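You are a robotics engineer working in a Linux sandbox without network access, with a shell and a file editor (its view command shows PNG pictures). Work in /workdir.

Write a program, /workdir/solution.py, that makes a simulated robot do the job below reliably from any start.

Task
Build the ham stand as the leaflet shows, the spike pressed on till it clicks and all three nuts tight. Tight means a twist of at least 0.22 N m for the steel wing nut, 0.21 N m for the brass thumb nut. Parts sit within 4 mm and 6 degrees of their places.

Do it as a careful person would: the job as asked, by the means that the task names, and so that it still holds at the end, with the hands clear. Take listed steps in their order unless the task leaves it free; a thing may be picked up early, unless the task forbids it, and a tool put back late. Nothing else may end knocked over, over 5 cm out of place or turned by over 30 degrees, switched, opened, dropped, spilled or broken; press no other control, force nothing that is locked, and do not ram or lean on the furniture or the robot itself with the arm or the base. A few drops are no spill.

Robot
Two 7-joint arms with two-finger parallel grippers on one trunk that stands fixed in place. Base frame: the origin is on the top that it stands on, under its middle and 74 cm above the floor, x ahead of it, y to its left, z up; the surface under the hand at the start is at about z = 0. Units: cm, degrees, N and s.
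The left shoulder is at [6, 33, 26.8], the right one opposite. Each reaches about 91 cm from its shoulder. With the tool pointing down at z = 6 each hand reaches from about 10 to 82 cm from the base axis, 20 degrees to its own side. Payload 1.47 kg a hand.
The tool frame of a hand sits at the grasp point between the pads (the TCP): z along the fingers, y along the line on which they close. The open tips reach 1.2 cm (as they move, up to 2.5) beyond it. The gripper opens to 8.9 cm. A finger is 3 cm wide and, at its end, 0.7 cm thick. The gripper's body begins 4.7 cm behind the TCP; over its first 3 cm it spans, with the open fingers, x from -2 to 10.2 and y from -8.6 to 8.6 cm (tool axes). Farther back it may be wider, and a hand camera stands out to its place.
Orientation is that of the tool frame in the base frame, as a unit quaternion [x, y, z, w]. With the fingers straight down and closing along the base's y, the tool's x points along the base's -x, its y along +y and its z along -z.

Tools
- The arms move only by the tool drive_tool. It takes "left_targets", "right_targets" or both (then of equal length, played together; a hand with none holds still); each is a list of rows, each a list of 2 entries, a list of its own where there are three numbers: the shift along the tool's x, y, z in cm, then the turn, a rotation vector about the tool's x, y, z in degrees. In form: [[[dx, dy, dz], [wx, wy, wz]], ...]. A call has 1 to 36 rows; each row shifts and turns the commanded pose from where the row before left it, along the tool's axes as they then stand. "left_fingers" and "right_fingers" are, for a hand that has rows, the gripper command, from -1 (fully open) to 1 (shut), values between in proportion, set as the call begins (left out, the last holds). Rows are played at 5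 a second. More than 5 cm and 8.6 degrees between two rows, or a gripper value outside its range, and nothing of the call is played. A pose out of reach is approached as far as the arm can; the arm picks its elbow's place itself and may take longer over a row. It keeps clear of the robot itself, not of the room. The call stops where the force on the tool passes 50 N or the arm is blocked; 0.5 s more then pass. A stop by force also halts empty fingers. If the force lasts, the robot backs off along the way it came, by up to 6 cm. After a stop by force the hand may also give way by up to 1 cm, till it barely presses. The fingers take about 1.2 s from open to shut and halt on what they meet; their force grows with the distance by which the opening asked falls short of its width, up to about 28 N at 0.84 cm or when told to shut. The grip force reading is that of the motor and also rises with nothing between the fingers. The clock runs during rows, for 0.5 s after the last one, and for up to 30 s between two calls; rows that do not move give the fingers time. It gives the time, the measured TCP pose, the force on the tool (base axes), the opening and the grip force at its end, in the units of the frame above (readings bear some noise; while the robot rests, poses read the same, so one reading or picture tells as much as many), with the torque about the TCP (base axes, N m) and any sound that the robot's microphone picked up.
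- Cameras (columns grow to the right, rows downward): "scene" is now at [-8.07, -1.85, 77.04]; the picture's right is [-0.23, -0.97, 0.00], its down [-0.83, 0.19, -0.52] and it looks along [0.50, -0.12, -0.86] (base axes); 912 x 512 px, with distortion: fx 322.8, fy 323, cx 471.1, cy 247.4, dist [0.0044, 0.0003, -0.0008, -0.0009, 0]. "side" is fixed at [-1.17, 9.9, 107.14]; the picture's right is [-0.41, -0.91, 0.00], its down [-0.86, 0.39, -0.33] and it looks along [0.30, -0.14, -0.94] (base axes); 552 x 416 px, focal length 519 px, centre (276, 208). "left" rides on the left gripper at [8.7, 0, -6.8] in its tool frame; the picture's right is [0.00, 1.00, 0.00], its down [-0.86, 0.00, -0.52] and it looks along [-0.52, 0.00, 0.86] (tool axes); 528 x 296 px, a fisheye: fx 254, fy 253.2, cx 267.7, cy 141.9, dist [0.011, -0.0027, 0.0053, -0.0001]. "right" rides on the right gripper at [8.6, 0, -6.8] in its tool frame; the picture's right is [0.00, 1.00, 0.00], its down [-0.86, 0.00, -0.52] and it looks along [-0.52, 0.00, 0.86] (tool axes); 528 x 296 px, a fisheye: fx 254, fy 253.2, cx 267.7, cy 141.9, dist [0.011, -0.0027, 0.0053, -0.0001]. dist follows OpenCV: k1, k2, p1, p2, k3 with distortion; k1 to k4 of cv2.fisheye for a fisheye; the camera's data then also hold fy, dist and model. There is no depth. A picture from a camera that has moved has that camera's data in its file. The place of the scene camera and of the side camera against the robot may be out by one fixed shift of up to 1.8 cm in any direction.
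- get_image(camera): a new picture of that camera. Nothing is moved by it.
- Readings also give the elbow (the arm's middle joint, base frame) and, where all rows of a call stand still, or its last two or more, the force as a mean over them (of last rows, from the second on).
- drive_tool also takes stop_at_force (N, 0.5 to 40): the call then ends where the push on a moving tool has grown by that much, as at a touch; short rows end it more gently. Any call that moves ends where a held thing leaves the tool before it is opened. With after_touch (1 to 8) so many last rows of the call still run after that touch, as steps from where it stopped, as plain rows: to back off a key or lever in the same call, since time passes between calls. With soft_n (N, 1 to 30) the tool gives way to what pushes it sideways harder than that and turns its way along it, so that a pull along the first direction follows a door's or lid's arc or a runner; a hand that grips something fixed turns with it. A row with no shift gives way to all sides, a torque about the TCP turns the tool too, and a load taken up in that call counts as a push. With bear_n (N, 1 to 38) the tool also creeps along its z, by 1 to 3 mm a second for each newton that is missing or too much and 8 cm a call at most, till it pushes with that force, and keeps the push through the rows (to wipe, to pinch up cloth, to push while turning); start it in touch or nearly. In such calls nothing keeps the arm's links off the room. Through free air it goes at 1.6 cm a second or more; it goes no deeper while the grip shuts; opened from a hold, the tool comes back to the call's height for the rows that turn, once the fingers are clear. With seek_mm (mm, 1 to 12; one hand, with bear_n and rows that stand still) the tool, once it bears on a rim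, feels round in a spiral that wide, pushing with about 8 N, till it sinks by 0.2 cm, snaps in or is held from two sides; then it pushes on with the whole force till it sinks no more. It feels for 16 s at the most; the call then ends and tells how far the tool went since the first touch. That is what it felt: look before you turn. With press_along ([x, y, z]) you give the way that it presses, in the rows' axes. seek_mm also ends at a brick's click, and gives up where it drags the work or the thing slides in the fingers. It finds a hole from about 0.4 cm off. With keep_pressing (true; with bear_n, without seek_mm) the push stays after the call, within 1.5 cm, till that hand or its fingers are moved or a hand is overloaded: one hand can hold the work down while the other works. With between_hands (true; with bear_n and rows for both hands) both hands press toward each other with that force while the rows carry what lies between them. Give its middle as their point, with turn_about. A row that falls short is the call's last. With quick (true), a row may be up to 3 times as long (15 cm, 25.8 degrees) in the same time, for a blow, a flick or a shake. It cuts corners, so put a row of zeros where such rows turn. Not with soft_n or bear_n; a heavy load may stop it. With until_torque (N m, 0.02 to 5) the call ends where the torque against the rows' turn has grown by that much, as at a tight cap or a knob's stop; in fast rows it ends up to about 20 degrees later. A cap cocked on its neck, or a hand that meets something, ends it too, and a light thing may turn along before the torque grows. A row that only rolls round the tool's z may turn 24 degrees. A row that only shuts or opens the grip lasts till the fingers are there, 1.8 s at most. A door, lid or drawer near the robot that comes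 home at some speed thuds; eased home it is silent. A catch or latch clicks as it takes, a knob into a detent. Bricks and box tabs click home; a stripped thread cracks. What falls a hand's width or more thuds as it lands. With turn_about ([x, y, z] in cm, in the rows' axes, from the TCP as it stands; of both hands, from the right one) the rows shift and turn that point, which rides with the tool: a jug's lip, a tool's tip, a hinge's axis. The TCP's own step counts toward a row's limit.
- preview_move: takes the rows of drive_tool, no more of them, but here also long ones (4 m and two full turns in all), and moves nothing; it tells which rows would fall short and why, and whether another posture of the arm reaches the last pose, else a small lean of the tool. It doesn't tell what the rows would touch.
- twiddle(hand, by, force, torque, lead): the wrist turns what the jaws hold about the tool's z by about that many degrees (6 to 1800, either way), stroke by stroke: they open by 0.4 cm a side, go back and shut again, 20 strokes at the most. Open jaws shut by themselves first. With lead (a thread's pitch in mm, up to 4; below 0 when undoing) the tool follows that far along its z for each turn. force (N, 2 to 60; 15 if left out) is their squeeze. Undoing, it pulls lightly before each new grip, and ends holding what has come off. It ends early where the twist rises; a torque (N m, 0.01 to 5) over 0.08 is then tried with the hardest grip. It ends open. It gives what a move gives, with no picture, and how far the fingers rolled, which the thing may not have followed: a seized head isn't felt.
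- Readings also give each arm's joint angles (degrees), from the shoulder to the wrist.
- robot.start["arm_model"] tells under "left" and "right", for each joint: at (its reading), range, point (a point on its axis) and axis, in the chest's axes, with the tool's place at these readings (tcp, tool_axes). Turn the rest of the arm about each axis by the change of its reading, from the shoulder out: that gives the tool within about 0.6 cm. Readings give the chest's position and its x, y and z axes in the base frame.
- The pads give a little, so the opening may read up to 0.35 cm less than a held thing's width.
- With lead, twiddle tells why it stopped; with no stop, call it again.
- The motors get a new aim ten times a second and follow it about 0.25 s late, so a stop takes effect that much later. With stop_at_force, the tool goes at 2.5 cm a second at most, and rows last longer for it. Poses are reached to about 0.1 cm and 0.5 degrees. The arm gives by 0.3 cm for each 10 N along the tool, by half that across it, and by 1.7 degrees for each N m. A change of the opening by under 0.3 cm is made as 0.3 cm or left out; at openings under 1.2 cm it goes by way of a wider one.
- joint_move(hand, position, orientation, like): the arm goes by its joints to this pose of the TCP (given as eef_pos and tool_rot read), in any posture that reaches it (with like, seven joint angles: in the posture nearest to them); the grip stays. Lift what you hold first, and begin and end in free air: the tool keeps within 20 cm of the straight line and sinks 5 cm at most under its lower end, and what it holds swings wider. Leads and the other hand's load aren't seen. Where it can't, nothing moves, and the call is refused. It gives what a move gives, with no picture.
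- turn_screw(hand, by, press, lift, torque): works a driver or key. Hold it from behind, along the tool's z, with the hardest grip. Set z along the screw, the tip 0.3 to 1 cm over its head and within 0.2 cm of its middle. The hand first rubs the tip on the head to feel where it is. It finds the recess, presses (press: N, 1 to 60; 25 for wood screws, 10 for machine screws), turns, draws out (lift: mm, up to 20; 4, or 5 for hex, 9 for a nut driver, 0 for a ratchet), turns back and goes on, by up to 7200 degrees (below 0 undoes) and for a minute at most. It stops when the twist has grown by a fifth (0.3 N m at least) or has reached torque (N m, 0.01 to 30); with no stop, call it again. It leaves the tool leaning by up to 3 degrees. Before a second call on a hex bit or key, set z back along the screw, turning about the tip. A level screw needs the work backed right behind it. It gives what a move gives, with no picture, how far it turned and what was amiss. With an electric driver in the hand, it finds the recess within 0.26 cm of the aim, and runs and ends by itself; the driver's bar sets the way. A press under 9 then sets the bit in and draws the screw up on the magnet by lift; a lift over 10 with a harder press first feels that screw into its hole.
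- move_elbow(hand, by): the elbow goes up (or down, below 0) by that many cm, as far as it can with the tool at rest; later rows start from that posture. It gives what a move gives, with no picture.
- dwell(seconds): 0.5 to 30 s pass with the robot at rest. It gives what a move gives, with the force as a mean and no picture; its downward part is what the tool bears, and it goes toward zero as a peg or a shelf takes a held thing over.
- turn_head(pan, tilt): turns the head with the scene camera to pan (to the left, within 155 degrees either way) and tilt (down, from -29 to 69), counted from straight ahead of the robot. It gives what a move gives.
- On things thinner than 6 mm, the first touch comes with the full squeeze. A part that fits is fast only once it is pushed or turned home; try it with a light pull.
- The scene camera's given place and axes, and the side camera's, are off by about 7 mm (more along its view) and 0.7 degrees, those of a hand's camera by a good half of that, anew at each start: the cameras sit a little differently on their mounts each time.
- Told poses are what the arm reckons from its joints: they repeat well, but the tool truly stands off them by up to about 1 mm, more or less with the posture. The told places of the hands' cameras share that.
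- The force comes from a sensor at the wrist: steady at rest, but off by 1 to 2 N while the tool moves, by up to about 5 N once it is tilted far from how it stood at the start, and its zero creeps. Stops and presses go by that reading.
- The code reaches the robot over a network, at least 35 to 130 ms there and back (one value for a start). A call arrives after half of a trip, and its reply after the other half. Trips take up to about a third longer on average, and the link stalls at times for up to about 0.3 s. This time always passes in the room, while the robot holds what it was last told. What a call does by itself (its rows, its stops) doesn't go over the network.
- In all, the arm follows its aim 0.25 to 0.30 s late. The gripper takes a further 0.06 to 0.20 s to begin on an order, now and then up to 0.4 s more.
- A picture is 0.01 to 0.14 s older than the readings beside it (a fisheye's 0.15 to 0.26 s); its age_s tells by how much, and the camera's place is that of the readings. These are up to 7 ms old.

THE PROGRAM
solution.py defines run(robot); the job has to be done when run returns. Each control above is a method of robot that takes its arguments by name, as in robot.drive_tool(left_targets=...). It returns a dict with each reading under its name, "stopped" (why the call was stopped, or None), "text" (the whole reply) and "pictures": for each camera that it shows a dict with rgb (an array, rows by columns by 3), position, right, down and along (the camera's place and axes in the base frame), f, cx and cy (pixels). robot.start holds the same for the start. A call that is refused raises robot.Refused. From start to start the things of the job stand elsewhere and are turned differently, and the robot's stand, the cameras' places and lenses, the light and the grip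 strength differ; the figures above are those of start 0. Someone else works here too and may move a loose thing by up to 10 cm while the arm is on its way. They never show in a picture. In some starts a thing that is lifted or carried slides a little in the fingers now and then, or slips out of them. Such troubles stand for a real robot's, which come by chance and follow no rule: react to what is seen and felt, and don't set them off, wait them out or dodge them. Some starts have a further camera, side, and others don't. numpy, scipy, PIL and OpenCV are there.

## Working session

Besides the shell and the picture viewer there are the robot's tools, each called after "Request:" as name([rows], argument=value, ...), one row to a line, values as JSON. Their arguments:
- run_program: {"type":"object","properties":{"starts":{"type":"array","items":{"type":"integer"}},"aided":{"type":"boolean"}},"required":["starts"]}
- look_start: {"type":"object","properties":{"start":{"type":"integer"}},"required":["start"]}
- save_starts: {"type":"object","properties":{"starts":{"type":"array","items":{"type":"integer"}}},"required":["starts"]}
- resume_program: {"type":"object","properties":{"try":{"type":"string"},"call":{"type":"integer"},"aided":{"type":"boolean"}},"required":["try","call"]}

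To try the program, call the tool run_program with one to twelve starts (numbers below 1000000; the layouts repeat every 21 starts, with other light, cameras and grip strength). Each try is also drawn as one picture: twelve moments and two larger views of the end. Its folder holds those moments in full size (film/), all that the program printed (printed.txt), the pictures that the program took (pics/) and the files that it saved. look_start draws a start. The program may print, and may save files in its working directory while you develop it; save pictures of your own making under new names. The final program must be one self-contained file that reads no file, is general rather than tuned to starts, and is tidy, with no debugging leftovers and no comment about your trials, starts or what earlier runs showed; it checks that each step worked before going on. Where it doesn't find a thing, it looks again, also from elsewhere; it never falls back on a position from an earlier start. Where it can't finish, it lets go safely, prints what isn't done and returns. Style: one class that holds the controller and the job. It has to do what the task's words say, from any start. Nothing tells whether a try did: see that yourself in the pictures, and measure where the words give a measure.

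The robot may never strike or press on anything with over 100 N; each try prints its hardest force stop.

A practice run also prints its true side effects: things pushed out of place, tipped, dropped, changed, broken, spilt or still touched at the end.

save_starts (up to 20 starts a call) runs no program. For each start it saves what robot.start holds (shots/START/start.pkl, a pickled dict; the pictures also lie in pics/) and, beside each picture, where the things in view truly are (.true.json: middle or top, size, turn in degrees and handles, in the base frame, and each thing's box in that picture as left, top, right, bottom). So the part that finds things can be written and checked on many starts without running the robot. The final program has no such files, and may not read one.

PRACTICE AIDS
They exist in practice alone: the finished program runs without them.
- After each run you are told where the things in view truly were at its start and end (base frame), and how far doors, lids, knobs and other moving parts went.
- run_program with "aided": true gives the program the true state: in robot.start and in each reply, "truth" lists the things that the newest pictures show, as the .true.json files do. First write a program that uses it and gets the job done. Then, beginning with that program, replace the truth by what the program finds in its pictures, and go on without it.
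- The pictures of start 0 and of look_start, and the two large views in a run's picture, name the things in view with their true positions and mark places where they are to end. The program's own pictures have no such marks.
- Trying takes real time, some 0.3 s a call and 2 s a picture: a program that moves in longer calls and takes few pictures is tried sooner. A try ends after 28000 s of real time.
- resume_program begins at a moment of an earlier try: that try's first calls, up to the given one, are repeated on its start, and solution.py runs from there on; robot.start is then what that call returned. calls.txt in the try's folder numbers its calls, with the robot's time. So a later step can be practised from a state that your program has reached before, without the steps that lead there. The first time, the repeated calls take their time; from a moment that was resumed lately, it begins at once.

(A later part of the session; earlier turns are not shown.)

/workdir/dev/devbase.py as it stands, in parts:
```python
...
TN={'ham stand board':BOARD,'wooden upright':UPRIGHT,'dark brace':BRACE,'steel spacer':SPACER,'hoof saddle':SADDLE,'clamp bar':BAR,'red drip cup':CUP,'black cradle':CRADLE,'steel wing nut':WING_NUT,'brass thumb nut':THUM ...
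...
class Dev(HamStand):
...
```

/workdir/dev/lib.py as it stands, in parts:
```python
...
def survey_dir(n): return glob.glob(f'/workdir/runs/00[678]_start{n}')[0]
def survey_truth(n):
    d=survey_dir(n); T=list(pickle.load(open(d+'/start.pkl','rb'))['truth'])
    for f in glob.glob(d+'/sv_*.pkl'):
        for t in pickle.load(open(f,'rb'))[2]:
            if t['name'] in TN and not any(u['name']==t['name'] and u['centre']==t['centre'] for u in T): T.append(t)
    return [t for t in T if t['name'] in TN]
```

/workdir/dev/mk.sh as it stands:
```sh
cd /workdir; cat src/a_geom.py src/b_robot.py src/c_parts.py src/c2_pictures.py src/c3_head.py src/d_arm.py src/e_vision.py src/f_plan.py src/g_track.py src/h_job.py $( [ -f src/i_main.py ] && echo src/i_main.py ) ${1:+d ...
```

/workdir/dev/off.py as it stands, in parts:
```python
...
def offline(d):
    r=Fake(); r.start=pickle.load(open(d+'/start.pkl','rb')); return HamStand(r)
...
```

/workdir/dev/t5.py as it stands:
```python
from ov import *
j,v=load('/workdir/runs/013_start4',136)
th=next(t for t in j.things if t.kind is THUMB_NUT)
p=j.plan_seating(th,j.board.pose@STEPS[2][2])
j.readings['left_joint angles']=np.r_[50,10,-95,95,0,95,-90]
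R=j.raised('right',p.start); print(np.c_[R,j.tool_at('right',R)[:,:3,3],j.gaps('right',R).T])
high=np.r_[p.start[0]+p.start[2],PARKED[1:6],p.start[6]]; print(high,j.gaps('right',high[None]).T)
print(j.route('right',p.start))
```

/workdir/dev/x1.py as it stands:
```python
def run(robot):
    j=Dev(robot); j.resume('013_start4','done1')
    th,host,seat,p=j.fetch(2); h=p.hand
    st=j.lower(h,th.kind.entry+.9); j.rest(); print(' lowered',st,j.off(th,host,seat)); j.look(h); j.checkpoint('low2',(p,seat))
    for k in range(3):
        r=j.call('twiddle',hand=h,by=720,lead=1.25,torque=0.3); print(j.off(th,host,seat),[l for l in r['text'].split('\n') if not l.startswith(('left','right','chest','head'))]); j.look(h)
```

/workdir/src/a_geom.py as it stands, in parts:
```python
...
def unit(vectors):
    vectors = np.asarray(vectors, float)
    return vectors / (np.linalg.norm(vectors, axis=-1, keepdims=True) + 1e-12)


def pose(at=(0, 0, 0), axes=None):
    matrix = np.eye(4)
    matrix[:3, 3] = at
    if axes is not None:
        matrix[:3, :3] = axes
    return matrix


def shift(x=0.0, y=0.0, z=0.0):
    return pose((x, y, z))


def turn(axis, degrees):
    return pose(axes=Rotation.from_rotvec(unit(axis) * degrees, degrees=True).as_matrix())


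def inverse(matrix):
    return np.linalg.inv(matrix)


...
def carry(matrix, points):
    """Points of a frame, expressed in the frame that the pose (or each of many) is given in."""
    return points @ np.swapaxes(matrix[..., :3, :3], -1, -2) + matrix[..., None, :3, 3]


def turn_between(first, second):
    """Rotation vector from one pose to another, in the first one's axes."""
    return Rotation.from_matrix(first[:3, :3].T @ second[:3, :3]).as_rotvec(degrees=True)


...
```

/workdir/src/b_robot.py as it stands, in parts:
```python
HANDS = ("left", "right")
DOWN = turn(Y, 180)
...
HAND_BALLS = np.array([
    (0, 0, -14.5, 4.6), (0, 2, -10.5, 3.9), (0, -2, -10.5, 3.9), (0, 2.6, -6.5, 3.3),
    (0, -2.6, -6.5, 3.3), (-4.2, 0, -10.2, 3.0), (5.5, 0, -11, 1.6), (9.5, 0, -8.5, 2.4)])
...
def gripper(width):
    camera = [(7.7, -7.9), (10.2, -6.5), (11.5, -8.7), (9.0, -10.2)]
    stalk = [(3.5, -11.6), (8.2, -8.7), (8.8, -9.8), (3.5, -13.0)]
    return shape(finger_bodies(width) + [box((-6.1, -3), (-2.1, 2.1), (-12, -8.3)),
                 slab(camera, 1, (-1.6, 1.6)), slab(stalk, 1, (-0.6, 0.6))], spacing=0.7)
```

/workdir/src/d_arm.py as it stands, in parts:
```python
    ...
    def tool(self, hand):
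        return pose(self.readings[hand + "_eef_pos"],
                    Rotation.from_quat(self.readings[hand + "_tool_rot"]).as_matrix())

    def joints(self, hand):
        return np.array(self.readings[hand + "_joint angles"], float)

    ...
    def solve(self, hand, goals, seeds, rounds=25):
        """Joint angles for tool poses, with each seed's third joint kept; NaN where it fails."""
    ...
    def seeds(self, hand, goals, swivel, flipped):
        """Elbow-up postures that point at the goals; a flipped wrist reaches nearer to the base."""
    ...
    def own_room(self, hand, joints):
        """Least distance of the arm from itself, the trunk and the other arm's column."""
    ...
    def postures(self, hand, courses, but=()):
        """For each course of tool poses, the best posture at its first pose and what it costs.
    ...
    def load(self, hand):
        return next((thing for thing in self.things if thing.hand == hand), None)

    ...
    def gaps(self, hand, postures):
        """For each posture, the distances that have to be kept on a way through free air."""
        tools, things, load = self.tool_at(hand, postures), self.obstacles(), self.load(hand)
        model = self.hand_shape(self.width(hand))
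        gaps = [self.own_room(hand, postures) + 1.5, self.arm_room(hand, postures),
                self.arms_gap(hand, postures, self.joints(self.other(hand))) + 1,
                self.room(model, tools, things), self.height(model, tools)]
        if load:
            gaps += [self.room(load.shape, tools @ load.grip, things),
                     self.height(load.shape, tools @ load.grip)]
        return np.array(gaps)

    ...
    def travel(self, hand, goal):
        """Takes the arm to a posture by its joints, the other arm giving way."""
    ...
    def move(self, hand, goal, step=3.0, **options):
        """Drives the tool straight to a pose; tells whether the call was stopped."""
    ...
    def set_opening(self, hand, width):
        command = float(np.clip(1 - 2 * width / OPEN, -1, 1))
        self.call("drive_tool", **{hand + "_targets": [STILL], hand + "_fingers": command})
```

```bash
cd /workdir; sed -i 's/gaps = \[self.own_room(hand, postures) + 1.5, self.arm_room(hand, postures),/gaps = [self.own_room(hand, postures) + 2.5, self.arm_room(hand, postures),/; s/self.joints(self.other(hand))) + 1,/self.joints(self.other(hand))) + 2.5,/' src/d_arm.py; cd dev; python3 t5.py; cd ..; bash dev/mk.sh x1.py
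```

```text
[[ 80.25  31.94   0.    95.11   0.    52.95 -10.76  16.1   25.7    9.76   4.56  21.8    4.36   3.86   7.82]
 [ 80.3    0.4    0.    91.4    0.    88.1  -10.8   14.03  13.89  38.07   7.11  21.8    4.05   4.    36.11]
 [ 80.3    0.7    0.   114.1    0.    65.2  -10.8   14.03  13.87  24.03   7.49  21.8    6.41   4.    22.08]
 [ 80.3   17.8    0.    42.8    0.   119.4  -10.8   14.03  13.91  51.97  11.68  21.8    5.25   4.    50.02]
 [ 80.3   28.3    0.    92.2    0.    59.6  -10.8   16.04  25.66  14.71   4.21  21.8    3.63   4.    12.76]]
[ 80.25 -25.     0.   100.     0.   105.   -10.76] [[11.79 21.8  19.93  4.   45.29]]
[[ 80.3   28.3    0.    92.2    0.    59.6  -10.8 ]
 [ 80.25  31.94   0.    95.11   0.    52.95 -10.76]]
```

Request:
resume_program(try="013_start4", call=136, aided=true)

```text
start 4: the program ran to its end; ended at 220 s after 38 calls; force stops 0; side effects: none; picture: runs/015_start4/film.png
truly, at the start (base frame, cm): ham stand board middle [26.0, 1.4, 2.2], turned -90.0 degrees; wooden upright middle [43.5, -28.7, 12.2], turned -5.0 degrees; dark brace middle [28.5, -31.0, 4.6], turned -129.0 degrees; steel spacer middle [48.2, -20.3, 2.2], turned -51.0 degrees; dark brace middle [31.6, -38.6, 4.6], turned -108.0 degrees; steel spacer middle [40.1, 1.1, 2.2], turned -3.0 degrees; hoof saddle middle [44.0, 11.6, 1.5], turned 11.0 degrees; clamp bar middle [44.5, 46.5, 0.8], turned -57.0 degrees; red drip cup middle [49.4, 28.4, 1.7], turned -169.0 degrees; black cradle middle [32.8, 32.0, 2.3], turned 95.0 degrees; steel wing nut middle [40.2, -10.0, 0.9], turned -148.0 degrees; steel wing nut middle [14.4, 1.9, 0.9], turned 59.0 degrees; brass thumb nut middle [16.1, 25.7, 0.9], turned 1.0 degrees; blunt spike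 middle [28.8, 45.7, 0.8], turned -130.0 degrees; leaflet middle [63.4, -3.1, 13.3], turned -88.0 degrees
truly, at the end (base frame, cm): ham stand board middle [26.0, 1.4, 2.2], turned -90.0 degrees; wooden upright middle [43.5, -28.7, 12.2], turned -5.0 degrees; dark brace middle [28.5, -31.0, 4.6], turned -129.0 degrees; steel spacer middle [48.2, -20.3, 2.2], turned -51.0 degrees; dark brace middle [31.6, -38.6, 4.6], turned -108.0 degrees; steel spacer middle [40.1, 1.1, 2.2], turned -3.0 degrees; hoof saddle middle [44.0, 11.6, 1.5], turned 11.0 degrees; clamp bar middle [44.5, 46.5, 0.8], turned -57.0 degrees; red drip cup middle [49.4, 28.4, 1.7], turned -169.0 degrees; black cradle middle [26.0, 14.6, 5.4], turned -90.0 degrees; steel wing nut middle [40.2, -10.0, 0.9], turned -148.0 degrees; steel wing nut middle [14.4, 1.9, 0.9], turned 59.0 degrees; brass thumb nut middle [16.1, 25.7, 0.9], turned 1.0 degrees; blunt spike middle [25.9, 17.9, 5.1], turned 152.0 degrees; leaflet middle [63.4, -3.1, 13.3], turned -88.0 degrees
fetch brass thumb nut right 5.9
  confirm brass thumb nut 0.92 0.64 1.00 [-0.01  0.02 -0.02] [-0.01 -0.01  0.62]
  confirm brass thumb nut 0.97 0.73 1.00 [-0.01 -0.01 -0.01] [-0.   -0.03 -0.17]
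  gripped 0.0 3.06 15.2 [0.  0.  0.3]
  held brass thumb nut 0.33 0.00 0.07 [0.03 0.   0.  ] [ 0.    0.03 -0.  ]
  confirm board 1.00 0.98 0.21 [ 0.07 -0.07  0.01] [ 0.   -0.05 -0.01]
  held brass thumb nut 0.00 0.00 0.00 [-0.62  0.   -0.05] [0.   0.31 0.  ]
  confirm board 1.00 1.00 0.17 [0.01 0.04 0.01] [ 0.02 -0.03  0.01]
  held brass thumb nut 0.00 0.00 0.00 [ 0. -0. -0.] [ 0. -0. -0.]
  aimed [ 0.02 -0.04 -0.1 ] [-0.07  0.03  0.33]
[cp aim2 call 162 t=207.3]
 lowered True [-0.02  0.05  0.65] [ 0.07  0.03 -0.33] F[ 0.1 -0.1  0.4]
[cp low2 call 165 t=210.4]
[-0.02  0.05  0.65] [ 0.07  0.03 -0.33] F[0.2 0.1 0.4] ['time: 212.6', 'fingers rolled: 0.0', 'strokes: 0', 'stopped: the jaws are shut, and hold nothing']
[-0.02  0.05  0.65] [ 0.07  0.03 -0.33] F[-0.1 -0.1  0.5] ['time: 215.9', 'fingers rolled: 0.0', 'strokes: 0', 'stopped: the jaws are shut, and hold nothing']
[-0.02  0.05  0.65] [ 0.07  0.03 -0.33] F[0.1 0.  0.4] ['time: 219.2', 'fingers rolled: 0.0', 'strokes: 0', 'stopped: the jaws are shut, and hold nothing']
```

```bash
cd /workdir/runs/015_start4; grep -v "dwell\|get_image" log.txt | sed -n '3,12p' | cut -c1-520
```

```text
139 t=181.3 joint_move {'hand': 'left', 'position': [37.58, 62.41, 35.73], 'orientation': [0.92, -0.37, -0.11, 0.04], 'like': [50.0, 10.0, -95.0, 95.0, 0.0, 95.0, -90.0]} -> [37.51, 62.43, 35.78] [1.1, -0.5, 0.0] [0.09, 0.14, -0.02] 3.17 []
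140 t=183.9 joint_move {'hand': 'right', 'position': [46.84, -47.45, 39.46], 'orientation': [0.93, 0.37, -0.0, 0.0], 'like': [-17.37, -7.37, -1.6, 97.6, -0.8, 89.8, -62.8]} -> [46.76, -47.54, 39.44] [0.2, -0.2, -0.2] [0.01, 0.04, -0.01] 4.63 []
141 t=185.8 joint_move {'hand': 'right', 'position': [51.78, -6.03, 28.37], 'orientation': [0.83, 0.56, -0.0, 0.0], 'like': [31.47, 10.47, -0.8, 94.9, -0.4, 74.7, -36.8]} -> [51.63, -6.07, 28.4] [0.4, -0.1, 0.0] [0.0, 0.06, -0.01] 4.63 []
142 t=187.7 joint_move {'hand': 'right', 'position': [16.04, 25.66, 14.71], 'orientation': [0.7, 0.71, -0.0, 0.0], 'like': [80.3, 28.3, 0.0, 92.2, 0.0, 59.6, -10.8]} -> [15.85, 25.55, 14.71] [-0.1, -0.1, 0.1] [0.02, -0.01, -0.01] 4.63 []
143 t=189.4 joint_move {'hand': 'right', 'position': [16.1, 25.7, 9.76], 'orientation': [0.7, 0.71, -0.0, -0.0], 'like': [80.25, 31.94, 0.0, 95.11, 0.0, 52.95, -10.76]} -> [16.1, 25.72, 9.79] [0.0, 0.2, 0.3] [-0.04, 0.0, -0.01] 4.63 []
146 t=191.6 drive_tool {'right_targets': '2x[[-0.0, -0.01, 2.03], [0.12, 0.04, -0.24]]'} -> [16.08, 25.71, 5.72] [0.0, 0.1, 0.1] [-0.02, 0.0, -0.01] 4.63 ["right joints allow a turn about the tool's z of: [10.0, 0.0]"]
149 t=194.2 drive_tool {'right_targets': '7x[[-0.0, -0.0, 0.43], [-0.01, -0.04, 0.02]]', 'stop_at_force': 6} -> [16.13, 25.65, 4.43] [-0.1, -0.1, 0.3] [0.01, -0.01, 0.0] 4.63 ["right hand out of reach, approached as far as the arm can: row 4 (row 4: the arm would meet the robot's body; short by 0.4 cm and 0.0 degrees)", "right joints allow a turn about the tool's z of: [0.0, 0.0]"]
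150 t=195.8 drive_tool {'right_targets': '1x[[0, 0, 0], [0, 0, 0]]', 'right_fingers': 1.0} -> [16.12, 25.65, 4.44] [0.0, 0.0, 0.3] [-0.01, 0.0, 0.0] 0.0 ["right joints allow a turn about the tool's z of: [10.0, 0.0]"]
151 t=197.7 drive_tool {'right_targets': '6x[[0.0, -0.0, -0.83], [0.0, 0.0, 0.0]]'} -> [16.07, 25.68, 9.41] [0.0, -0.2, 0.3] [0.02, 0.01, -0.01] 0.0 ["right joints allow a turn about the tool's z of: [20.0, 0.0]"]
154 t=199.7 joint_move {'hand': 'left', 'position': [37.58, 62.41, 35.73], 'orientation': [0.92, -0.37, -0.11, 0.04], 'like': [50.0, 10.0, -95.0, 95.0, 0.0, 95.0, -89.1]} -> [37.58, 62.41, 35.68] [1.0, 0.0, -0.5] [0.01, 0.17, 0.02] 3.17 []
```

```bash
cd /workdir/dev; python3 -c "
from off import *
for n in range(21):
    o=[]
    j=offline(survey_dir(n))
    for t in survey_truth(n):
        c=np.array(t['centre'][:2])
        for nm,b,lim in (('L',(6,33),19),('R',(6,-33),19),('T',(0,0),16)):
            d=np.linalg.norm(c-b)
            if d<lim: o.append(f\"{TN[t['name']].name[:5]} {nm}{d:.1f} {c}\")
    print(n,j.arms['left'].shoulder,o)
"; cat > x2.py <<'E'
def run(robot):
    j=Dev(robot)
    for h in HANDS: j.move(h,shift(z=max(0,36-j.tool(h)[2,3]))@j.tool(h))
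    j.travel('left',np.r_[50,10,-95,95,0,95,-90.])
    j.set_opening('right',4.6)
    j.travel('right',j.postures('right',[[pose((40,10,30))@turn(Z,-90)@DOWN]])[0][0])
    def rows(T,goals):
        out=[]
        for G in goals:
            out.append([(inverse(T)@G)[:3,3].tolist(),turn_between(T,G).tolist()]); T=G
        return out
    T=j.tool('right'); R=pose(axes=T[:3,:3])
    for goals in ([pose((26,18.5,2.8))@R,pose((6,33,2.8))@R],[pose((16.1,25.7,20))@R,pose((16.1,25.7,2.8))@R],[pose((30,0,3))@R]):
        r=robot.preview_move(right_targets=rows(T,goals)); print({k:v for k,v in r.items() if k!='truth'})
E
cd ..; bash dev/mk.sh x2.py
```

```text
0 [ 6.02 33.   26.78] ['wing  R16.2 [ 20.8 -39.6]', 'wing  R10.6 [ 11.7 -24.1]']
1 [ 6.   33.   26.79] ['cradl L18.5 [20.7 44.2]', 'wing  R10.3 [ 10.1 -23.6]']
2 [ 5.99 33.   26.8 ] ['brass L14.7 [13.9 20.6]', 'spike T14.5 [13.3 -5.9]']
3 [ 6.01 32.99 26.81] ['space R10.5 [ 10.5 -23.5]', 'space R16.8 [ 21.3 -26. ]', 'drip  L16.7 [13.6 47.9]', 'wing  R10.3 [ 15.6 -36.7]']
4 [ 6.02 33.   26.8 ] ['wing  T14.5 [14.4  1.9]', 'brass L12.5 [16.1 25.7]']
5 [ 6.01 33.   26.8 ] ['cradl L16.5 [17.4 21.1]', 'wing  R17.5 [ 11.5 -49.6]', 'brass L16.8 [22. 38.]']
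6 [ 6.01 32.99 26.78] ['cradl L17.5 [13.5 17.2]']
7 [ 6.01 33.   26.8 ] ['space R13.9 [ 18.9 -27.7]', 'cradl L17.7 [23.6 31.2]']
8 [ 6.01 33.01 26.8 ] ['space T8.7 [ 0.4 -8.7]', 'brace T12.1 [11.7  3.2]']
9 [ 6.  33.  26.8] ['cradl L15.4 [10.3 18.2]']
10 [ 5.99 33.   26.79] ['brace R17.5 [ 22.  -25.8]', 'space R13.2 [ 16.9 -25.5]', 'drip  L14.9 [19.2 39.9]', 'space R10.8 [ 15.6 -37.9]']
11 [ 5.99 32.99 26.79] ['wing  T11.4 [  4.1 -10.6]', 'wing  R15.7 [ 21.7 -32.8]', 'spike L13.1 [17.1 39.9]']
12 [ 6.01 33.   26.82] ['brace R16.9 [ 22.7 -35.6]', 'space R16.8 [ 22.6 -30.3]', 'cradl L16.9 [22.2 28.3]']
13 [ 5.99 33.   26.79] ['wing  R16.3 [ 12.8 -47.8]', 'spike T13.1 [11.3  6.7]']
14 [ 6.02 33.   26.82] ['drip  L14.2 [10.6 19.6]']
15 [ 6.01 33.03 26.8 ] ['saddl L15.3 [21.3 32.9]', 'drip  T13.9 [10.   9.6]']
16 [ 6.01 33.02 26.81] ['space T14.1 [ 5.6 12.9]', 'wing  L15.2 [14.  20.1]']
17 [ 5.98 33.01 26.81] ['space T14.9 [ 9.4 11.5]', 'space L13.7 [19.6 35. ]']
18 [ 6.02 33.02 26.8 ] ['drip  T15.9 [14.1  7.3]', 'brass T13.7 [  6.1 -12.3]']
19 [ 6.   32.99 26.79] ['cradl L16.3 [20.5 25.6]', 'wing  R13.4 [ 11.  -45.4]']
20 [ 5.99 32.99 26.82] []
```

Request:
run_program(starts=[4], aided=true)

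```text
start 4: the program ran to its end; ended at 9 s after 8 calls; force stops 0; side effects: none; picture: runs/016_start4/film.png
truly, at the start (base frame, cm): ham stand board middle [26.0, 1.4, 2.2], turned -90.0 degrees; wooden upright middle [43.5, -28.7, 12.2], turned -5.0 degrees; dark brace middle [28.5, -31.0, 4.6], turned -129.0 degrees; steel spacer middle [48.2, -20.3, 2.2], turned -51.0 degrees; dark brace middle [31.6, -38.6, 4.6], turned -108.0 degrees; steel spacer middle [40.1, 1.1, 2.2], turned -3.0 degrees; hoof saddle middle [44.0, 11.6, 1.5], turned 11.0 degrees; clamp bar middle [44.5, 46.5, 0.8], turned -57.0 degrees; red drip cup middle [49.4, 28.4, 1.7], turned -169.0 degrees; black cradle middle [32.8, 32.0, 2.3], turned 95.0 degrees; steel wing nut middle [40.2, -10.0, 0.9], turned -148.0 degrees; steel wing nut middle [14.4, 1.9, 0.9], turned 59.0 degrees; brass thumb nut middle [16.1, 25.7, 0.9], turned 1.0 degrees; blunt spike middle [28.8, 45.7, 0.8], turned -130.0 degrees; leaflet middle [63.4, -3.1, 13.3], turned -88.0 degrees
truly, at the end (base frame, cm): ham stand board middle [26.0, 1.4, 2.2], turned -90.0 degrees; wooden upright middle [43.5, -28.7, 12.2], turned -5.0 degrees; dark brace middle [28.5, -31.0, 4.6], turned -129.0 degrees; steel spacer middle [48.2, -20.3, 2.2], turned -51.0 degrees; dark brace middle [31.6, -38.6, 4.6], turned -108.0 degrees; steel spacer middle [40.1, 1.1, 2.2], turned -3.0 degrees; hoof saddle middle [44.0, 11.6, 1.5], turned 11.0 degrees; clamp bar middle [44.5, 46.5, 0.8], turned -57.0 degrees; red drip cup middle [49.4, 28.4, 1.7], turned -169.0 degrees; black cradle middle [32.8, 32.0, 2.3], turned 95.0 degrees; steel wing nut middle [40.2, -10.0, 0.9], turned -148.0 degrees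; steel wing nut middle [14.4, 1.9, 0.9], turned 59.0 degrees; brass thumb nut middle [16.1, 25.7, 0.9], turned 1.0 degrees; blunt spike middle [28.8, 45.7, 0.8], turned -130.0 degrees; leaflet middle [63.4, -3.1, 13.3], turned -88.0 degrees
{'stopped': None, 'text': "right hand would fall short: row 2 (row 2: the arm would meet the robot's body; short by 13.0 cm and 0.0 degrees; no clear posture reaches the last pose from here)", 'right hand would fall short': "row 2 (row 2: the arm would meet the robot's body; short by 13.0 cm and 0.0 degrees; no clear posture reaches the last pose from here)", 'pictures': {}}
{'stopped': None, 'text': 'right hand would fall short: row 1, 2 (row 1: the arm would meet the other arm; short by 2.7 cm and 0.0 degrees; no clear posture reaches the last pose from here; it does with the tool turned by [0.0, 15.0, 0.0] degrees about the base axes)', 'right hand would fall short': 'row 1, 2 (row 1: the arm would meet the other arm; short by 2.7 cm and 0.0 degrees; no clear posture reaches the last pose from here; it does with the tool turned by [0.0, 15.0, 0.0] degrees about the base axes)', 'pictures': {}}
{'stopped': None, 'text': 'every row is in reach', 'every row is in reach': '', 'pictures': {}}
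```

```bash
cd /workdir/dev; cat > x2.py <<'E'
import re
def run(robot):
    j=Dev(robot)
    for h in HANDS: j.move(h,shift(z=max(0,36-j.tool(h)[2,3]))@j.tool(h))
    j.travel('left',np.r_[85,10,-130,95,0,95,-90.])
    j.set_opening('right',3.4)
    def rows(T,goals):
        out=[]
        for G in goals:
            out.append([(inverse(T)@G)[:3,3].tolist(),turn_between(T,G).tolist()]); T=G
        return out
    res=[]
    for name,c,azs,leans,home in (('L',(6,33,0),(-70,-35,10),(0,15,30),(36,5,12)),('T',(0,0,0),(-88,-50,0,45),(0,15,30),(34,-12,12)),('R',(6,-33,0),(60,0,-60),(0,20,40,55),(44,-33,12))):
      for roll in range(-135,181,45):
        q,cost=j.postures('right',[[pose(home)@shift(z=22)@turn(Z,roll)@DOWN]])
        if not np.isfinite(cost[0]): print('skip',name,roll); continue
        j.travel('right',q[0]); T=j.tool('right')
        for az in azs:
          d=turn(Z,az)[:3,0]
          for lean in leans:
            R=turn(np.cross(Z,d),lean)@turn(Z,roll)@DOWN
            far=pose(np.array(c)+d*(30 if name!='T' else 20)+Z*2.8)@R; near=pose(np.array(c)+d*2+Z*2.8)@R
            r=robot.preview_move(right_targets=rows(T,[pose(home)@R,far,near]))['text']
            res.append((name,az,lean,roll,far,near,r,j.joints('right'),j.joints('left')))
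    pickle.dump(res,open('probe.pkl','wb'))
E
cd ..; bash dev/mk.sh x2.py
```

```text
(no output)
```

Request:
run_program(starts=[4], aided=true)

```text
start 4: the program ran to its end; ended at 82 s after 273 calls; force stops 0; side effects: none; picture: runs/017_start4/film.png
truly, at the start (base frame, cm): ham stand board middle [26.0, 1.4, 2.2], turned -90.0 degrees; wooden upright middle [43.5, -28.7, 12.2], turned -5.0 degrees; dark brace middle [28.5, -31.0, 4.6], turned -129.0 degrees; steel spacer middle [48.2, -20.3, 2.2], turned -51.0 degrees; dark brace middle [31.6, -38.6, 4.6], turned -108.0 degrees; steel spacer middle [40.1, 1.1, 2.2], turned -3.0 degrees; hoof saddle middle [44.0, 11.6, 1.5], turned 11.0 degrees; clamp bar middle [44.5, 46.5, 0.8], turned -57.0 degrees; red drip cup middle [49.4, 28.4, 1.7], turned -169.0 degrees; black cradle middle [32.8, 32.0, 2.3], turned 95.0 degrees; steel wing nut middle [40.2, -10.0, 0.9], turned -148.0 degrees; steel wing nut middle [14.4, 1.9, 0.9], turned 59.0 degrees; brass thumb nut middle [16.1, 25.7, 0.9], turned 1.0 degrees; blunt spike middle [28.8, 45.7, 0.8], turned -130.0 degrees; leaflet middle [63.4, -3.1, 13.3], turned -88.0 degrees
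truly, at the end (base frame, cm): ham stand board middle [26.0, 1.4, 2.2], turned -90.0 degrees; wooden upright middle [43.5, -28.7, 12.2], turned -5.0 degrees; dark brace middle [28.5, -31.0, 4.6], turned -129.0 degrees; steel spacer middle [48.2, -20.3, 2.2], turned -51.0 degrees; dark brace middle [31.6, -38.6, 4.6], turned -108.0 degrees; steel spacer middle [40.1, 1.1, 2.2], turned -3.0 degrees; hoof saddle middle [44.0, 11.6, 1.5], turned 11.0 degrees; clamp bar middle [44.5, 46.5, 0.8], turned -57.0 degrees; red drip cup middle [49.4, 28.4, 1.7], turned -169.0 degrees; black cradle middle [32.8, 32.0, 2.3], turned 95.0 degrees; steel wing nut middle [40.2, -10.0, 0.9], turned -148.0 degrees; steel wing nut middle [14.4, 1.9, 0.9], turned 59.0 degrees; brass thumb nut middle [16.1, 25.7, 0.9], turned 1.0 degrees; blunt spike middle [28.8, 45.7, 0.8], turned -130.0 degrees; leaflet middle [63.4, -3.1, 13.3], turned -88.0 degrees
skip L 45
skip R 0
```

```bash
cd /workdir/dev; cat > t6.py <<'E'
from off import *
import re
res=pickle.load(open('/workdir/runs/017_start4/probe.pkl','rb')); j=offline(survey_dir(4))
tab={}
for name,az,lean,roll,far,near,r,qr,ql in res:
    m=re.search(r'short: row ([\d, ]+) \(row (\d): ([^;]*); short by ([\d.]+) cm and ([\d.]+)',r)
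    if not m: s='ok?'
    elif m[2]!='3': s='r'+m[2]+m[3][-4:]
    else:
        T=pose(near[:3,3]+unit(far[:3,3]-near[:3,3])*float(m[4]),near[:3,:3])
        q=j.solve('right',T[None],j.seeds('right',T[None],0,0))
        s=f"{float(m[4])+2:.1f}"+('b' if 'body' in m[3] else 'o' if 'other' in m[3] else 'j')+('' if np.isnan(q).any() else f"/{j.own_room('right',q)[0]:.1f}")
    tab.setdefault((name,az,lean),[]).append(f'{roll}:{s}')
for k,v in tab.items(): print(k,' '.join(v))
print(set(re.sub(r'[-\d.]+','#',x[6]) for x in res if 'body' not in x[6] and 'other' not in x[6]))
E
python3 t6.py
```

```text
('L', -70, 0) -135:12.5b/1.9 -90:16.7b/1.1 -45:16.0b/1.1 0:13.8b/3.1 90:11.8b/0.5 135:11.9b/0.7 180:14.0b/3.3
('L', -70, 15) -135:11.0b/2.2 -90:14.1b/1.3 -45:13.4b/1.3 0:12.4b/3.4 90:9.4b/0.6 135:9.6b/1.0 180:12.4b/3.4
('L', -70, 30) -135:10.2b/3.2 -90:11.0b/0.9 -45:10.5b/1.0 0:10.5b/3.4 90:8.6b/2.6 135:9.6b/3.8 180:10.5b/3.4
('L', -35, 0) -135:14.8b/3.9 -90:13.1b/2.8 -45:17.7b/1.2 0:13.4b/0.6 90:12.5o/2.2 135:12.4b/0.7 180:12.2o/1.5
('L', -35, 15) -135:13.4b/4.3 -90:11.5b/2.9 -45:15.1b/1.3 0:11.2b/1.1 90:10.9b/2.3 135:10.0b/0.9 180:10.9b/2.7
('L', -35, 30) -135:11.5b/4.2 -90:10.9b/4.1 -45:11.9b/0.9 0:10.7b/2.6 90:10.9b/4.1 135:9.3b/3.0 180:11.0b/4.8
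('L', 10, 0) -135:r2ched -90:r2ched -45:r2ched 0:r2ched 90:r2ched 135:r2ched 180:r2ched
('L', 10, 15) -135:r2ched -90:r2ched -45:r2ched 0:r2ched 90:r2ched 135:r2ched 180:r2ched
('L', 10, 30) -135:r2ched -90:r2ched -45:r2ched 0:r2ched 90:r2ched 135:r2ched 180:r2ched
('T', -88, 0) -135:r2body -90:r2body -45:r2body 0:r2body 45:r2body 90:r2body 135:r2body 180:r2body
('T', -88, 15) -135:r2body -90:r2body -45:r2body 0:r2body 45:r2body 90:r2der) 135:r2body 180:r2body
('T', -88, 30) -135:r2der) -90:r2der) -45:r2der) 0:r2der) 45:r2body 90:r2der) 135:r2der) 180:r2der)
('T', -50, 0) -135:10.1b/-1.2 -90:8.3b/-1.4 -45:13.2b/-1.7 0:8.6b/-2.2 45:r2body 90:r2body 135:7.2b/-1.7 180:8.7b/-2.1
('T', -50, 15) -135:r2der) -90:r2body -45:r2body 0:r2body 45:r2body 90:r2body 135:r2body 180:r2body
('T', -50, 30) -135:r2der) -90:r2der) -45:r2der) 0:r2der) 45:r2body 90:r2der) 135:r2der) 180:r2der)
('T', 0, 0) -135:8.3b/-2.5 -90:10.0b/-2.0 -45:8.5b/-2.3 0:12.7b/-2.5 45:8.3b/-2.5 90:10.0b/-2.0 135:8.5b/-2.3 180:7.2b/-1.6
('T', 0, 15) -135:7.9b/-1.3 -90:8.6b/-1.4 -45:8.0b/-1.2 0:9.0b/-0.6 45:8.2b/-1.0 90:8.6b/-1.4 135:8.0b/-1.2 180:6.5b/-0.9
('T', 0, 30) -135:8.2b/0.5 -90:8.8b/0.4 -45:8.3b/0.6 0:6.5b/0.0 45:8.5b/0.8 90:8.9b/0.5 135:8.3b/0.6 180:6.6b/0.5
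('T', 45, 0) -135:7.2b/-1.6 -90:8.6b/-1.5 -45:10.2b/-1.3 0:8.5b/-2.2 45:r2body 90:8.5b/-1.6 135:10.3b/-1.2 180:8.5b/-2.2
('T', 45, 15) -135:6.5b/-0.8 -90:8.2b/-0.3 -45:8.8b/-0.8 0:8.0b/-1.0 45:r2body 90:8.2b/-0.3 135:8.9b/-0.7 180:8.2b/-0.8
('T', 45, 30) -135:6.6b/0.6 -90:8.5b/1.5 -45:8.9b/1.0 0:8.3b/0.9 45:r2body 90:8.5b/1.5 135:9.0b/1.1 180:8.5b/1.1
('R', 60, 0) -135:18.3j/0.7 -90:18.3j/0.7 -45:18.3j/0.7 45:26.4b/6.7 90:19.6j/2.0 135:18.3b/0.7 180:18.3b/0.7
('R', 60, 20) -135:9.7b/1.1 -90:9.4b/0.8 -45:13.1b/4.0 45:14.6j/2.0 90:13.2b/2.5 135:13.2b/4.0 180:13.1b/4.0
('R', 60, 40) -135:10.2b/5.5 -90:9.9b/4.9 -45:11.0b/5.0 45:9.9b/1.3 90:9.6b/2.6 135:10.9b/4.9 180:10.9b/5.1
('R', 60, 55) -135:10.7b/6.8 -90:10.6b/6.5 -45:11.3b/5.5 45:10.5b/5.1 90:10.2b/6.0 135:11.2b/6.6 180:11.0b/6.5
('R', 0, 0) -135:18.3j/0.7 -90:18.3j/0.7 -45:18.2j/0.6 45:20.7b/3.1 90:18.2b/0.6 135:18.2b/0.6 180:18.2b/0.6
('R', 0, 20) -135:12.0j/3.3 -90:13.2b/4.0 -45:11.8j/3.1 45:11.8j/3.1 90:13.2b/4.0 135:11.8j/3.1 180:9.7b/1.1
('R', 0, 40) -135:11.6b/6.1 -90:12.1b/6.0 -45:11.6b/6.1 45:11.5b/6.0 90:11.9b/5.8 135:11.5b/6.0 180:9.7b/5.3
('R', 0, 55) -135:12.2b/7.8 -90:11.9b/7.2 -45:12.1b/7.7 45:12.1b/7.7 90:11.6b/6.9 135:12.1b/7.7 180:10.0b/6.4
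('R', -60, 0) -135:18.3b/0.7 -90:18.3j/0.7 -45:18.3b/0.7 45:18.3b/0.7 90:18.3j/0.7 135:18.3j/0.7 180:18.3j/0.7
('R', -60, 20) -135:11.5b/2.9 -90:12.7b/2.1 -45:13.8b/1.3 45:11.8b/3.1 90:9.6b/1.0 135:9.7b/1.1 180:11.8b/3.1
('R', -60, 40) -135:10.8b/4.8 -90:9.9b/2.9 -45:9.9b/1.3 45:10.9b/4.9 90:9.9b/4.9 135:9.7b/5.0 180:11.0b/5.2
('R', -60, 55) -135:11.0b/6.4 -90:10.6b/6.4 -45:10.5b/5.1 45:11.2b/6.6 90:10.6b/6.5 135:10.5b/6.6 180:11.2b/6.7
{'right hand would fall short: row # (row #: joint # at its end (# is at the shoulder); short by # cm and # degrees; no clear posture reaches the last pose from here)', 'right hand would fall short: row #, # (row #: joint # at its end (# is at the shoulder); short by # cm and # degrees; no clear posture reaches the last pose from here)', 'right hand would fall short: row #, # (row #: the arm is stretched; short by # cm and # degrees; no clear posture reaches the last pose from here)', 'right hand would fall short: row # (row #: joint #, # at its end (# is at the shoulder); short by # cm and # degrees; no clear posture reaches the last pose from here)'}
```

```bash
cd /workdir/dev; cat > t6.py <<'E'
from off import *
import re
res=pickle.load(open('/workdir/runs/017_start4/probe.pkl','rb')); j=offline(survey_dir(4))
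C={'L':(6,33),'R':(6,-33),'T':(0,0)}
D=[]
for name,az,lean,roll,far,near,r,qr,ql in res:
    m=re.search(r'short: row ([\d, ]+) \(row (\d): ([^;]*); short by ([\d.]+) cm and ([\d.]+)',r)
    if m and m[2]=='3' and 'body' in m[3]:
        T=pose(near[:3,3]+unit(far[:3,3]-near[:3,3])*float(m[4]),near[:3,:3]); D.append((name,az,lean,roll,T))
pickle.dump(D,open('../tmp/guard.pkl','wb'))
if __name__=='__main__':
  for name,az,lean,roll,T in D:
    if az not in(-70,-35,0) or (name=='R' and lean<40): continue
    o=[]
    for w in (3.4,8.89):
        P=gripper(w).points; W=carry(T,P); d=np.linalg.norm(W[:,:2]-C[name],axis=1); k=d.argmin(); o.append(f'w{w}: {d[k]:.1f} at z{W[k,2]:.0f} {P[k].round(0)}')
    B=carry(T,HAND_BALLS[:1,:3])[0]
    print(name,az,lean,roll,*o,'top %.1f'%(np.linalg.norm(B[:2]-C[name])-4.6))
E
python3 t6.py
```

```text
L -70 0 -135 w3.4: 6.6 at z8 [ 1. -6. -5.] w8.89: 5.1 at z9 [ 1. -9. -6.] top 7.9
L -70 15 -135 w3.4: 6.3 at z8 [ 1. -6. -4.] w8.89: 5.2 at z9 [ 1. -8. -5.] top 10.2
L -70 30 -135 w3.4: 6.7 at z2 [ 1. -2.  2.] w8.89: 5.2 at z5 [ 2. -5.  1.] top 12.8
L -35 0 -135 w3.4: 8.3 at z7 [-1. -6. -4.] w8.89: 6.2 at z8 [-1. -9. -5.] top 10.2
L -35 15 -135 w3.4: 8.1 at z8 [-1. -6. -4.] w8.89: 6.4 at z10 [-1. -9. -5.] top 12.6
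L -35 30 -135 w3.4: 7.7 at z9 [-1. -6. -4.] w8.89: 6.3 at z4 [-1. -5.  1.] top 14.1
L -70 0 -90 w3.4: 6.0 at z11 [11. -2. -8.] w8.89: 6.0 at z11 [11. -2. -8.] top 12.1
L -70 15 -90 w3.4: 6.0 at z14 [11. -2. -8.] w8.89: 6.0 at z14 [11. -2. -8.] top 13.3
L -70 30 -90 w3.4: 5.8 at z14 [10. -2. -7.] w8.89: 5.8 at z14 [10. -2. -7.] top 13.6
L -35 0 -90 w3.4: 7.0 at z18 [  4.  -5. -15.] w8.89: 6.9 at z9 [ 1. -9. -6.] top 8.5
L -35 15 -90 w3.4: 7.2 at z9 [ 3. -5. -5.] w8.89: 6.6 at z3 [ 2. -5.  1.] top 10.7
L -35 30 -90 w3.4: 7.4 at z2 [ 2. -2.  2.] w8.89: 6.3 at z5 [ 2. -5.  1.] top 13.5
L -70 0 -45 w3.4: 6.1 at z11 [11.  2. -8.] w8.89: 6.1 at z11 [11.  2. -8.] top 11.4
L -70 15 -45 w3.4: 6.0 at z14 [11.  2. -8.] w8.89: 6.0 at z14 [11.  2. -8.] top 12.6
L -70 30 -45 w3.4: 5.9 at z14 [10.  2. -7.] w8.89: 5.9 at z14 [10.  2. -7.] top 13.1
L -35 0 -45 w3.4: 6.2 at z11 [12. -1. -9.] w8.89: 6.2 at z11 [12. -1. -9.] top 13.1
L -35 15 -45 w3.4: 6.2 at z14 [11. -2. -8.] w8.89: 6.2 at z14 [11. -2. -8.] top 14.3
L -35 30 -45 w3.4: 6.2 at z14 [10. -2. -7.] w8.89: 6.2 at z14 [10. -2. -7.] top 14.5
L -70 0 0 w3.4: 7.5 at z8 [ 1.  6. -5.] w8.89: 5.8 at z9 [ 1.  9. -6.] top 9.2
L -70 15 0 w3.4: 7.4 at z8 [ 1.  6. -4.] w8.89: 6.0 at z10 [ 1.  9. -5.] top 11.6
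L -70 30 0 w3.4: 7.0 at z9 [ 1.  6. -3.] w8.89: 5.4 at z4 [1. 5. 1.] top 13.1
L -35 0 0 w3.4: 6.1 at z11 [11.  2. -8.] w8.89: 6.1 at z11 [11.  2. -8.] top 8.8
L -35 15 0 w3.4: 6.0 at z12 [10.  2. -7.] w8.89: 6.0 at z12 [10.  2. -7.] top 10.4
L -35 30 0 w3.4: 7.4 at z2 [2. 2. 2.] w8.89: 7.3 at z4 [2. 5. 1.] top 13.3
L -70 0 90 w3.4: 5.4 at z11 [-6.  2. -9.] w8.89: 5.4 at z11 [-6.  2. -9.] top 7.2
L -70 15 90 w3.4: 5.4 at z13 [-6.  2. -9.] w8.89: 5.4 at z13 [-6.  2. -9.] top 8.6
L -70 30 90 w3.4: 5.7 at z2 [-2.  2.  2.] w8.89: 6.6 at z3 [-2.  5.  1.] top 11.3
L -35 15 90 w3.4: 6.6 at z9 [-3.  5. -5.] w8.89: 6.0 at z3 [-2.  5.  1.] top 10.1
L -35 30 90 w3.4: 7.4 at z2 [-2.  2.  2.] w8.89: 6.3 at z5 [-2.  5.  1.] top 13.6
L -70 0 135 w3.4: 5.5 at z11 [-6. -2. -9.] w8.89: 5.5 at z11 [-6. -2. -9.] top 7.3
L -70 15 135 w3.4: 5.7 at z13 [-6. -2. -9.] w8.89: 5.7 at z13 [-6. -2. -9.] top 8.8
L -70 30 135 w3.4: 6.5 at z2 [-2. -2.  2.] w8.89: 7.1 at z3 [-2. -5.  1.] top 12.3
L -35 0 135 w3.4: 6.1 at z11 [-6.  2. -9.] w8.89: 6.1 at z11 [-6.  2. -9.] top 7.8
L -35 15 135 w3.4: 6.1 at z12 [-6.  2. -8.] w8.89: 6.1 at z12 [-6.  2. -8.] top 9.2
L -35 30 135 w3.4: 6.7 at z2 [-2.  2.  2.] w8.89: 8.0 at z3 [-2.  5.  1.] top 12.0
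L -70 0 180 w3.4: 7.7 at z7 [-1. -6. -4.] w8.89: 5.9 at z8 [-1. -9. -5.] top 9.4
L -70 15 180 w3.4: 7.4 at z8 [-1. -6. -4.] w8.89: 6.0 at z10 [-1. -9. -5.] top 11.6
L -70 30 180 w3.4: 7.0 at z9 [-1. -6. -3.] w8.89: 5.4 at z4 [-1. -5.  1.] top 13.2
L -35 15 180 w3.4: 7.4 at z13 [-6. -2. -9.] w8.89: 7.4 at z3 [-2. -5.  1.] top 10.1
L -35 30 180 w3.4: 7.7 at z2 [-2. -2.  2.] w8.89: 7.6 at z4 [-2. -5.  1.] top 13.7
T 0 0 -135 w3.4: 2.3 at z18 [ -4.  -5. -15.] w8.89: 2.3 at z18 [ -4.  -5. -15.] top 3.7
T 0 15 -135 w3.4: 4.0 at z9 [-3. -5. -5.] w8.89: 4.0 at z3 [-2. -5.  1.] top 7.1
T 0 30 -135 w3.4: 4.8 at z2 [-2. -2.  2.] w8.89: 4.4 at z4 [-2. -5.  1.] top 10.9
T 0 0 -90 w3.4: 3.5 at z8 [ 0. -6. -6.] w8.89: 1.3 at z10 [ 0. -9. -7.] top 5.4
T 0 15 -90 w3.4: 3.3 at z8 [ 0. -6. -4.] w8.89: 1.5 at z10 [ 0. -9. -5.] top 7.8
T 0 30 -90 w3.4: 5.0 at z9 [ 0. -6. -4.] w8.89: 3.7 at z11 [ 0. -9. -5.] top 11.4
T 0 0 -45 w3.4: 2.5 at z18 [  4.  -5. -15.] w8.89: 2.5 at z18 [  4.  -5. -15.] top 3.9
T 0 15 -45 w3.4: 4.1 at z9 [ 3. -5. -5.] w8.89: 4.1 at z3 [ 2. -5.  1.] top 7.2
T 0 30 -45 w3.4: 4.9 at z2 [ 2. -2.  2.] w8.89: 4.4 at z4 [ 2. -5.  1.] top 10.9
T 0 0 0 w3.4: 1.2 at z11 [12.  0. -9.] w8.89: 1.2 at z11 [12.  0. -9.] top 8.1
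T 0 15 0 w3.4: 0.1 at z14 [12.  0. -9.] w8.89: 0.1 at z14 [12.  0. -9.] top 8.2
T 0 30 0 w3.4: 0.9 at z16 [12.  0. -9.] w8.89: 0.9 at z16 [12.  0. -9.] top 9.1
T 0 0 45 w3.4: 2.3 at z18 [  4.   5. -15.] w8.89: 2.3 at z18 [  4.   5. -15.] top 3.7
T 0 15 45 w3.4: 4.3 at z9 [ 3.  5. -5.] w8.89: 4.2 at z3 [2. 5. 1.] top 7.4
T 0 30 45 w3.4: 5.1 at z2 [2. 2. 2.] w8.89: 4.6 at z4 [2. 5. 1.] top 11.1
T 0 0 90 w3.4: 3.5 at z8 [ 0.  6. -6.] w8.89: 1.3 at z10 [ 0.  9. -7.] top 5.4
T 0 15 90 w3.4: 3.3 at z8 [ 0.  6. -4.] w8.89: 1.5 at z10 [ 0.  9. -5.] top 7.8
T 0 30 90 w3.4: 5.1 at z9 [ 0.  6. -4.] w8.89: 3.8 at z11 [ 0.  9. -5.] top 11.5
T 0 0 135 w3.4: 2.5 at z18 [ -4.   5. -15.] w8.89: 2.5 at z18 [ -4.   5. -15.] top 3.9
T 0 15 135 w3.4: 4.1 at z9 [-3.  5. -5.] w8.89: 4.1 at z3 [-2.  5.  1.] top 7.2
T 0 30 135 w3.4: 4.9 at z2 [-2.  2.  2.] w8.89: 4.4 at z4 [-2.  5.  1.] top 11.0
T 0 0 180 w3.4: 1.2 at z11 [-6.  0. -8.] w8.89: 1.2 at z11 [-6.  0. -8.] top 2.6
T 0 15 180 w3.4: 2.8 at z12 [-6.  0. -8.] w8.89: 2.8 at z12 [-6.  0. -8.] top 5.7
T 0 30 180 w3.4: 4.5 at z1 [-2.  2.  2.] w8.89: 5.5 at z13 [-6.  0. -8.] top 9.3
R 0 40 -135 w3.4: 8.1 at z3 [-2. -2.  2.] w8.89: 7.7 at z5 [-2. -5.  1.] top 16.3
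R 0 55 -135 w3.4: 8.7 at z3 [-2. -2.  2.] w8.89: 8.9 at z6 [-2. -5.  1.] top 19.5
R 0 40 -90 w3.4: 8.7 at z2 [ 0. -2.  2.] w8.89: 7.4 at z5 [ 0. -5.  1.] top 16.8
R 0 55 -90 w3.4: 8.5 at z3 [ 0. -2.  2.] w8.89: 8.0 at z6 [ 0. -5.  1.] top 19.2
R 0 40 -45 w3.4: 8.1 at z3 [ 2. -2.  2.] w8.89: 7.7 at z5 [ 2. -5.  1.] top 16.3
R 0 55 -45 w3.4: 8.6 at z3 [ 2. -2.  2.] w8.89: 8.8 at z6 [ 2. -5.  1.] top 19.4
R 0 40 45 w3.4: 8.0 at z3 [2. 2. 2.] w8.89: 7.6 at z5 [2. 5. 1.] top 16.2
R 0 55 45 w3.4: 8.6 at z3 [2. 2. 2.] w8.89: 8.8 at z6 [2. 5. 1.] top 19.4
R 0 40 90 w3.4: 8.5 at z2 [0. 2. 2.] w8.89: 7.2 at z5 [0. 5. 1.] top 16.6
R 0 55 90 w3.4: 8.2 at z3 [0. 2. 2.] w8.89: 7.7 at z6 [0. 5. 1.] top 18.9
R 0 40 135 w3.4: 8.0 at z3 [-2.  2.  2.] w8.89: 7.6 at z5 [-2.  5.  1.] top 16.2
R 0 55 135 w3.4: 8.6 at z3 [-2.  2.  2.] w8.89: 8.8 at z6 [-2.  5.  1.] top 19.4
R 0 40 180 w3.4: 7.2 at z2 [-2.  2.  2.] w8.89: 9.1 at z3 [-2.  5.  1.] top 14.4
R 0 55 180 w3.4: 7.4 at z3 [-2.  2.  2.] w8.89: 9.4 at z3 [-2.  5.  1.] top 17.3
```

```bash
cd /workdir/dev; python3 - <<'E'
from off import *
import re
ims=[]
for n,f in ((8,'sv_right0'),(8,'sv_left0'),(3,'sv_right2'),(3,'sv_right0')):
    p=pickle.load(open(survey_dir(n)+f'/{f}.pkl','rb'))[0]; ims.append(cv2.resize(np.ascontiguousarray(p['rgb'][::-1,::-1,::-1]),None,fx=1.3,fy=1.3,interpolation=cv2.INTER_CUBIC))
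cv2.imwrite('../tmp/m.png',np.vstack([np.hstack(ims[:2]),np.hstack(ims[2:])]))
D=pickle.load(open('../tmp/guard.pkl','rb'))
P=np.vstack([gripper(8.89).corners,gripper(1.8).corners,gripper(8.89).probes,gripper(1.8).probes]); C={'L':(6,33),'R':(6,-33),'T':(0,0)}
out={}
for name,az,lean,roll,T in D:
    W=carry(T,P); z=W[:,2]
    if name!='T': g=np.minimum(np.hypot(W[:,0]-6,W[:,1]-C[name][1])-6.2,np.maximum(np.hypot(W[:,0]-7.3,W[:,1]-C[name][1])-6.4,z-6))
    else: g=np.minimum(np.maximum(np.hypot(W[:,0],W[:,1])-4.8,z-5),np.hypot(W[:,0]+2+z/10,W[:,1])-4.4)
    out.setdefault((name,az,lean),[]).append(round(float(g.min()),1))
for k,v in out.items(): print(k,v)
E
```

```text
('L', -70, 0) [-1.1, -0.3, -0.2, -0.4, -0.8, -0.7, -0.3]
('L', -70, 15) [-1.0, -0.3, -0.2, -0.3, -0.9, -0.6, -0.3]
('L', -70, 30) [-1.4, -0.4, -0.3, -1.5, -0.8, -0.3, -1.5]
('L', -35, 0) [-0.0, 0.3, -0.1, -0.1, -0.1]
('L', -35, 15) [0.1, -0.7, -0.0, -0.2, -1.2, -0.1, -0.4]
('L', -35, 30) [-1.0, -1.0, 0.0, -0.4, -1.0, -0.7, -0.2]
('T', -50, 0) [-1.0, 0.0, -0.5, -0.6, -1.1, -0.5]
('T', 0, 0) [-0.4, -0.6, -0.3, -0.1, -0.4, -0.6, -0.3, -0.2]
('T', 0, 15) [-0.9, -1.5, -0.8, -0.8, -0.6, -1.5, -0.8, -0.4]
('T', 0, 30) [-0.5, -0.7, -0.4, -0.8, -0.2, -0.7, -0.4, -0.7]
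('T', 45, 0) [-1.1, -0.2, -0.8, -0.3, -0.3, -0.7, -0.3]
('T', 45, 15) [-0.4, -0.6, -1.3, -0.8, -0.6, -1.2, -0.6]
('T', 45, 30) [-0.7, -0.2, -0.7, -0.4, -0.2, -0.7, -0.2]
('R', 60, 20) [-0.0, -0.3, 0.6, 1.2, 0.7, 0.7]
('R', 60, 40) [0.1, -0.2, -0.7, -0.2, -0.4, -0.7, -0.8]
('R', 60, 55) [0.5, 0.5, 0.4, 0.3, 0.1, 0.3, 0.1]
('R', 0, 40) [0.0, -0.3, 0.0, -0.1, -0.5, -0.1, -0.7]
('R', 0, 55) [1.2, 0.3, 1.1, 1.1, 0.3, 1.1, -0.6]
('R', -60, 0) [3.0, 0.7, 3.0]
('R', -60, 20) [-1.0, 0.7, -0.1, -0.7, -0.1, -0.0, -0.6]
('R', -60, 40) [-0.8, -0.2, -0.2, -0.7, -0.2, -0.4, -0.8]
('R', -60, 55) [0.2, 0.5, 0.3, 0.3, 0.5, 0.3, 0.3]
('R', 0, 20) [0.1, 0.1, -0.2]
('R', 60, 0) [8.1, 3.0, 3.6]
('R', 0, 0) [5.9, 1.8, 4.8, 5.1]
```

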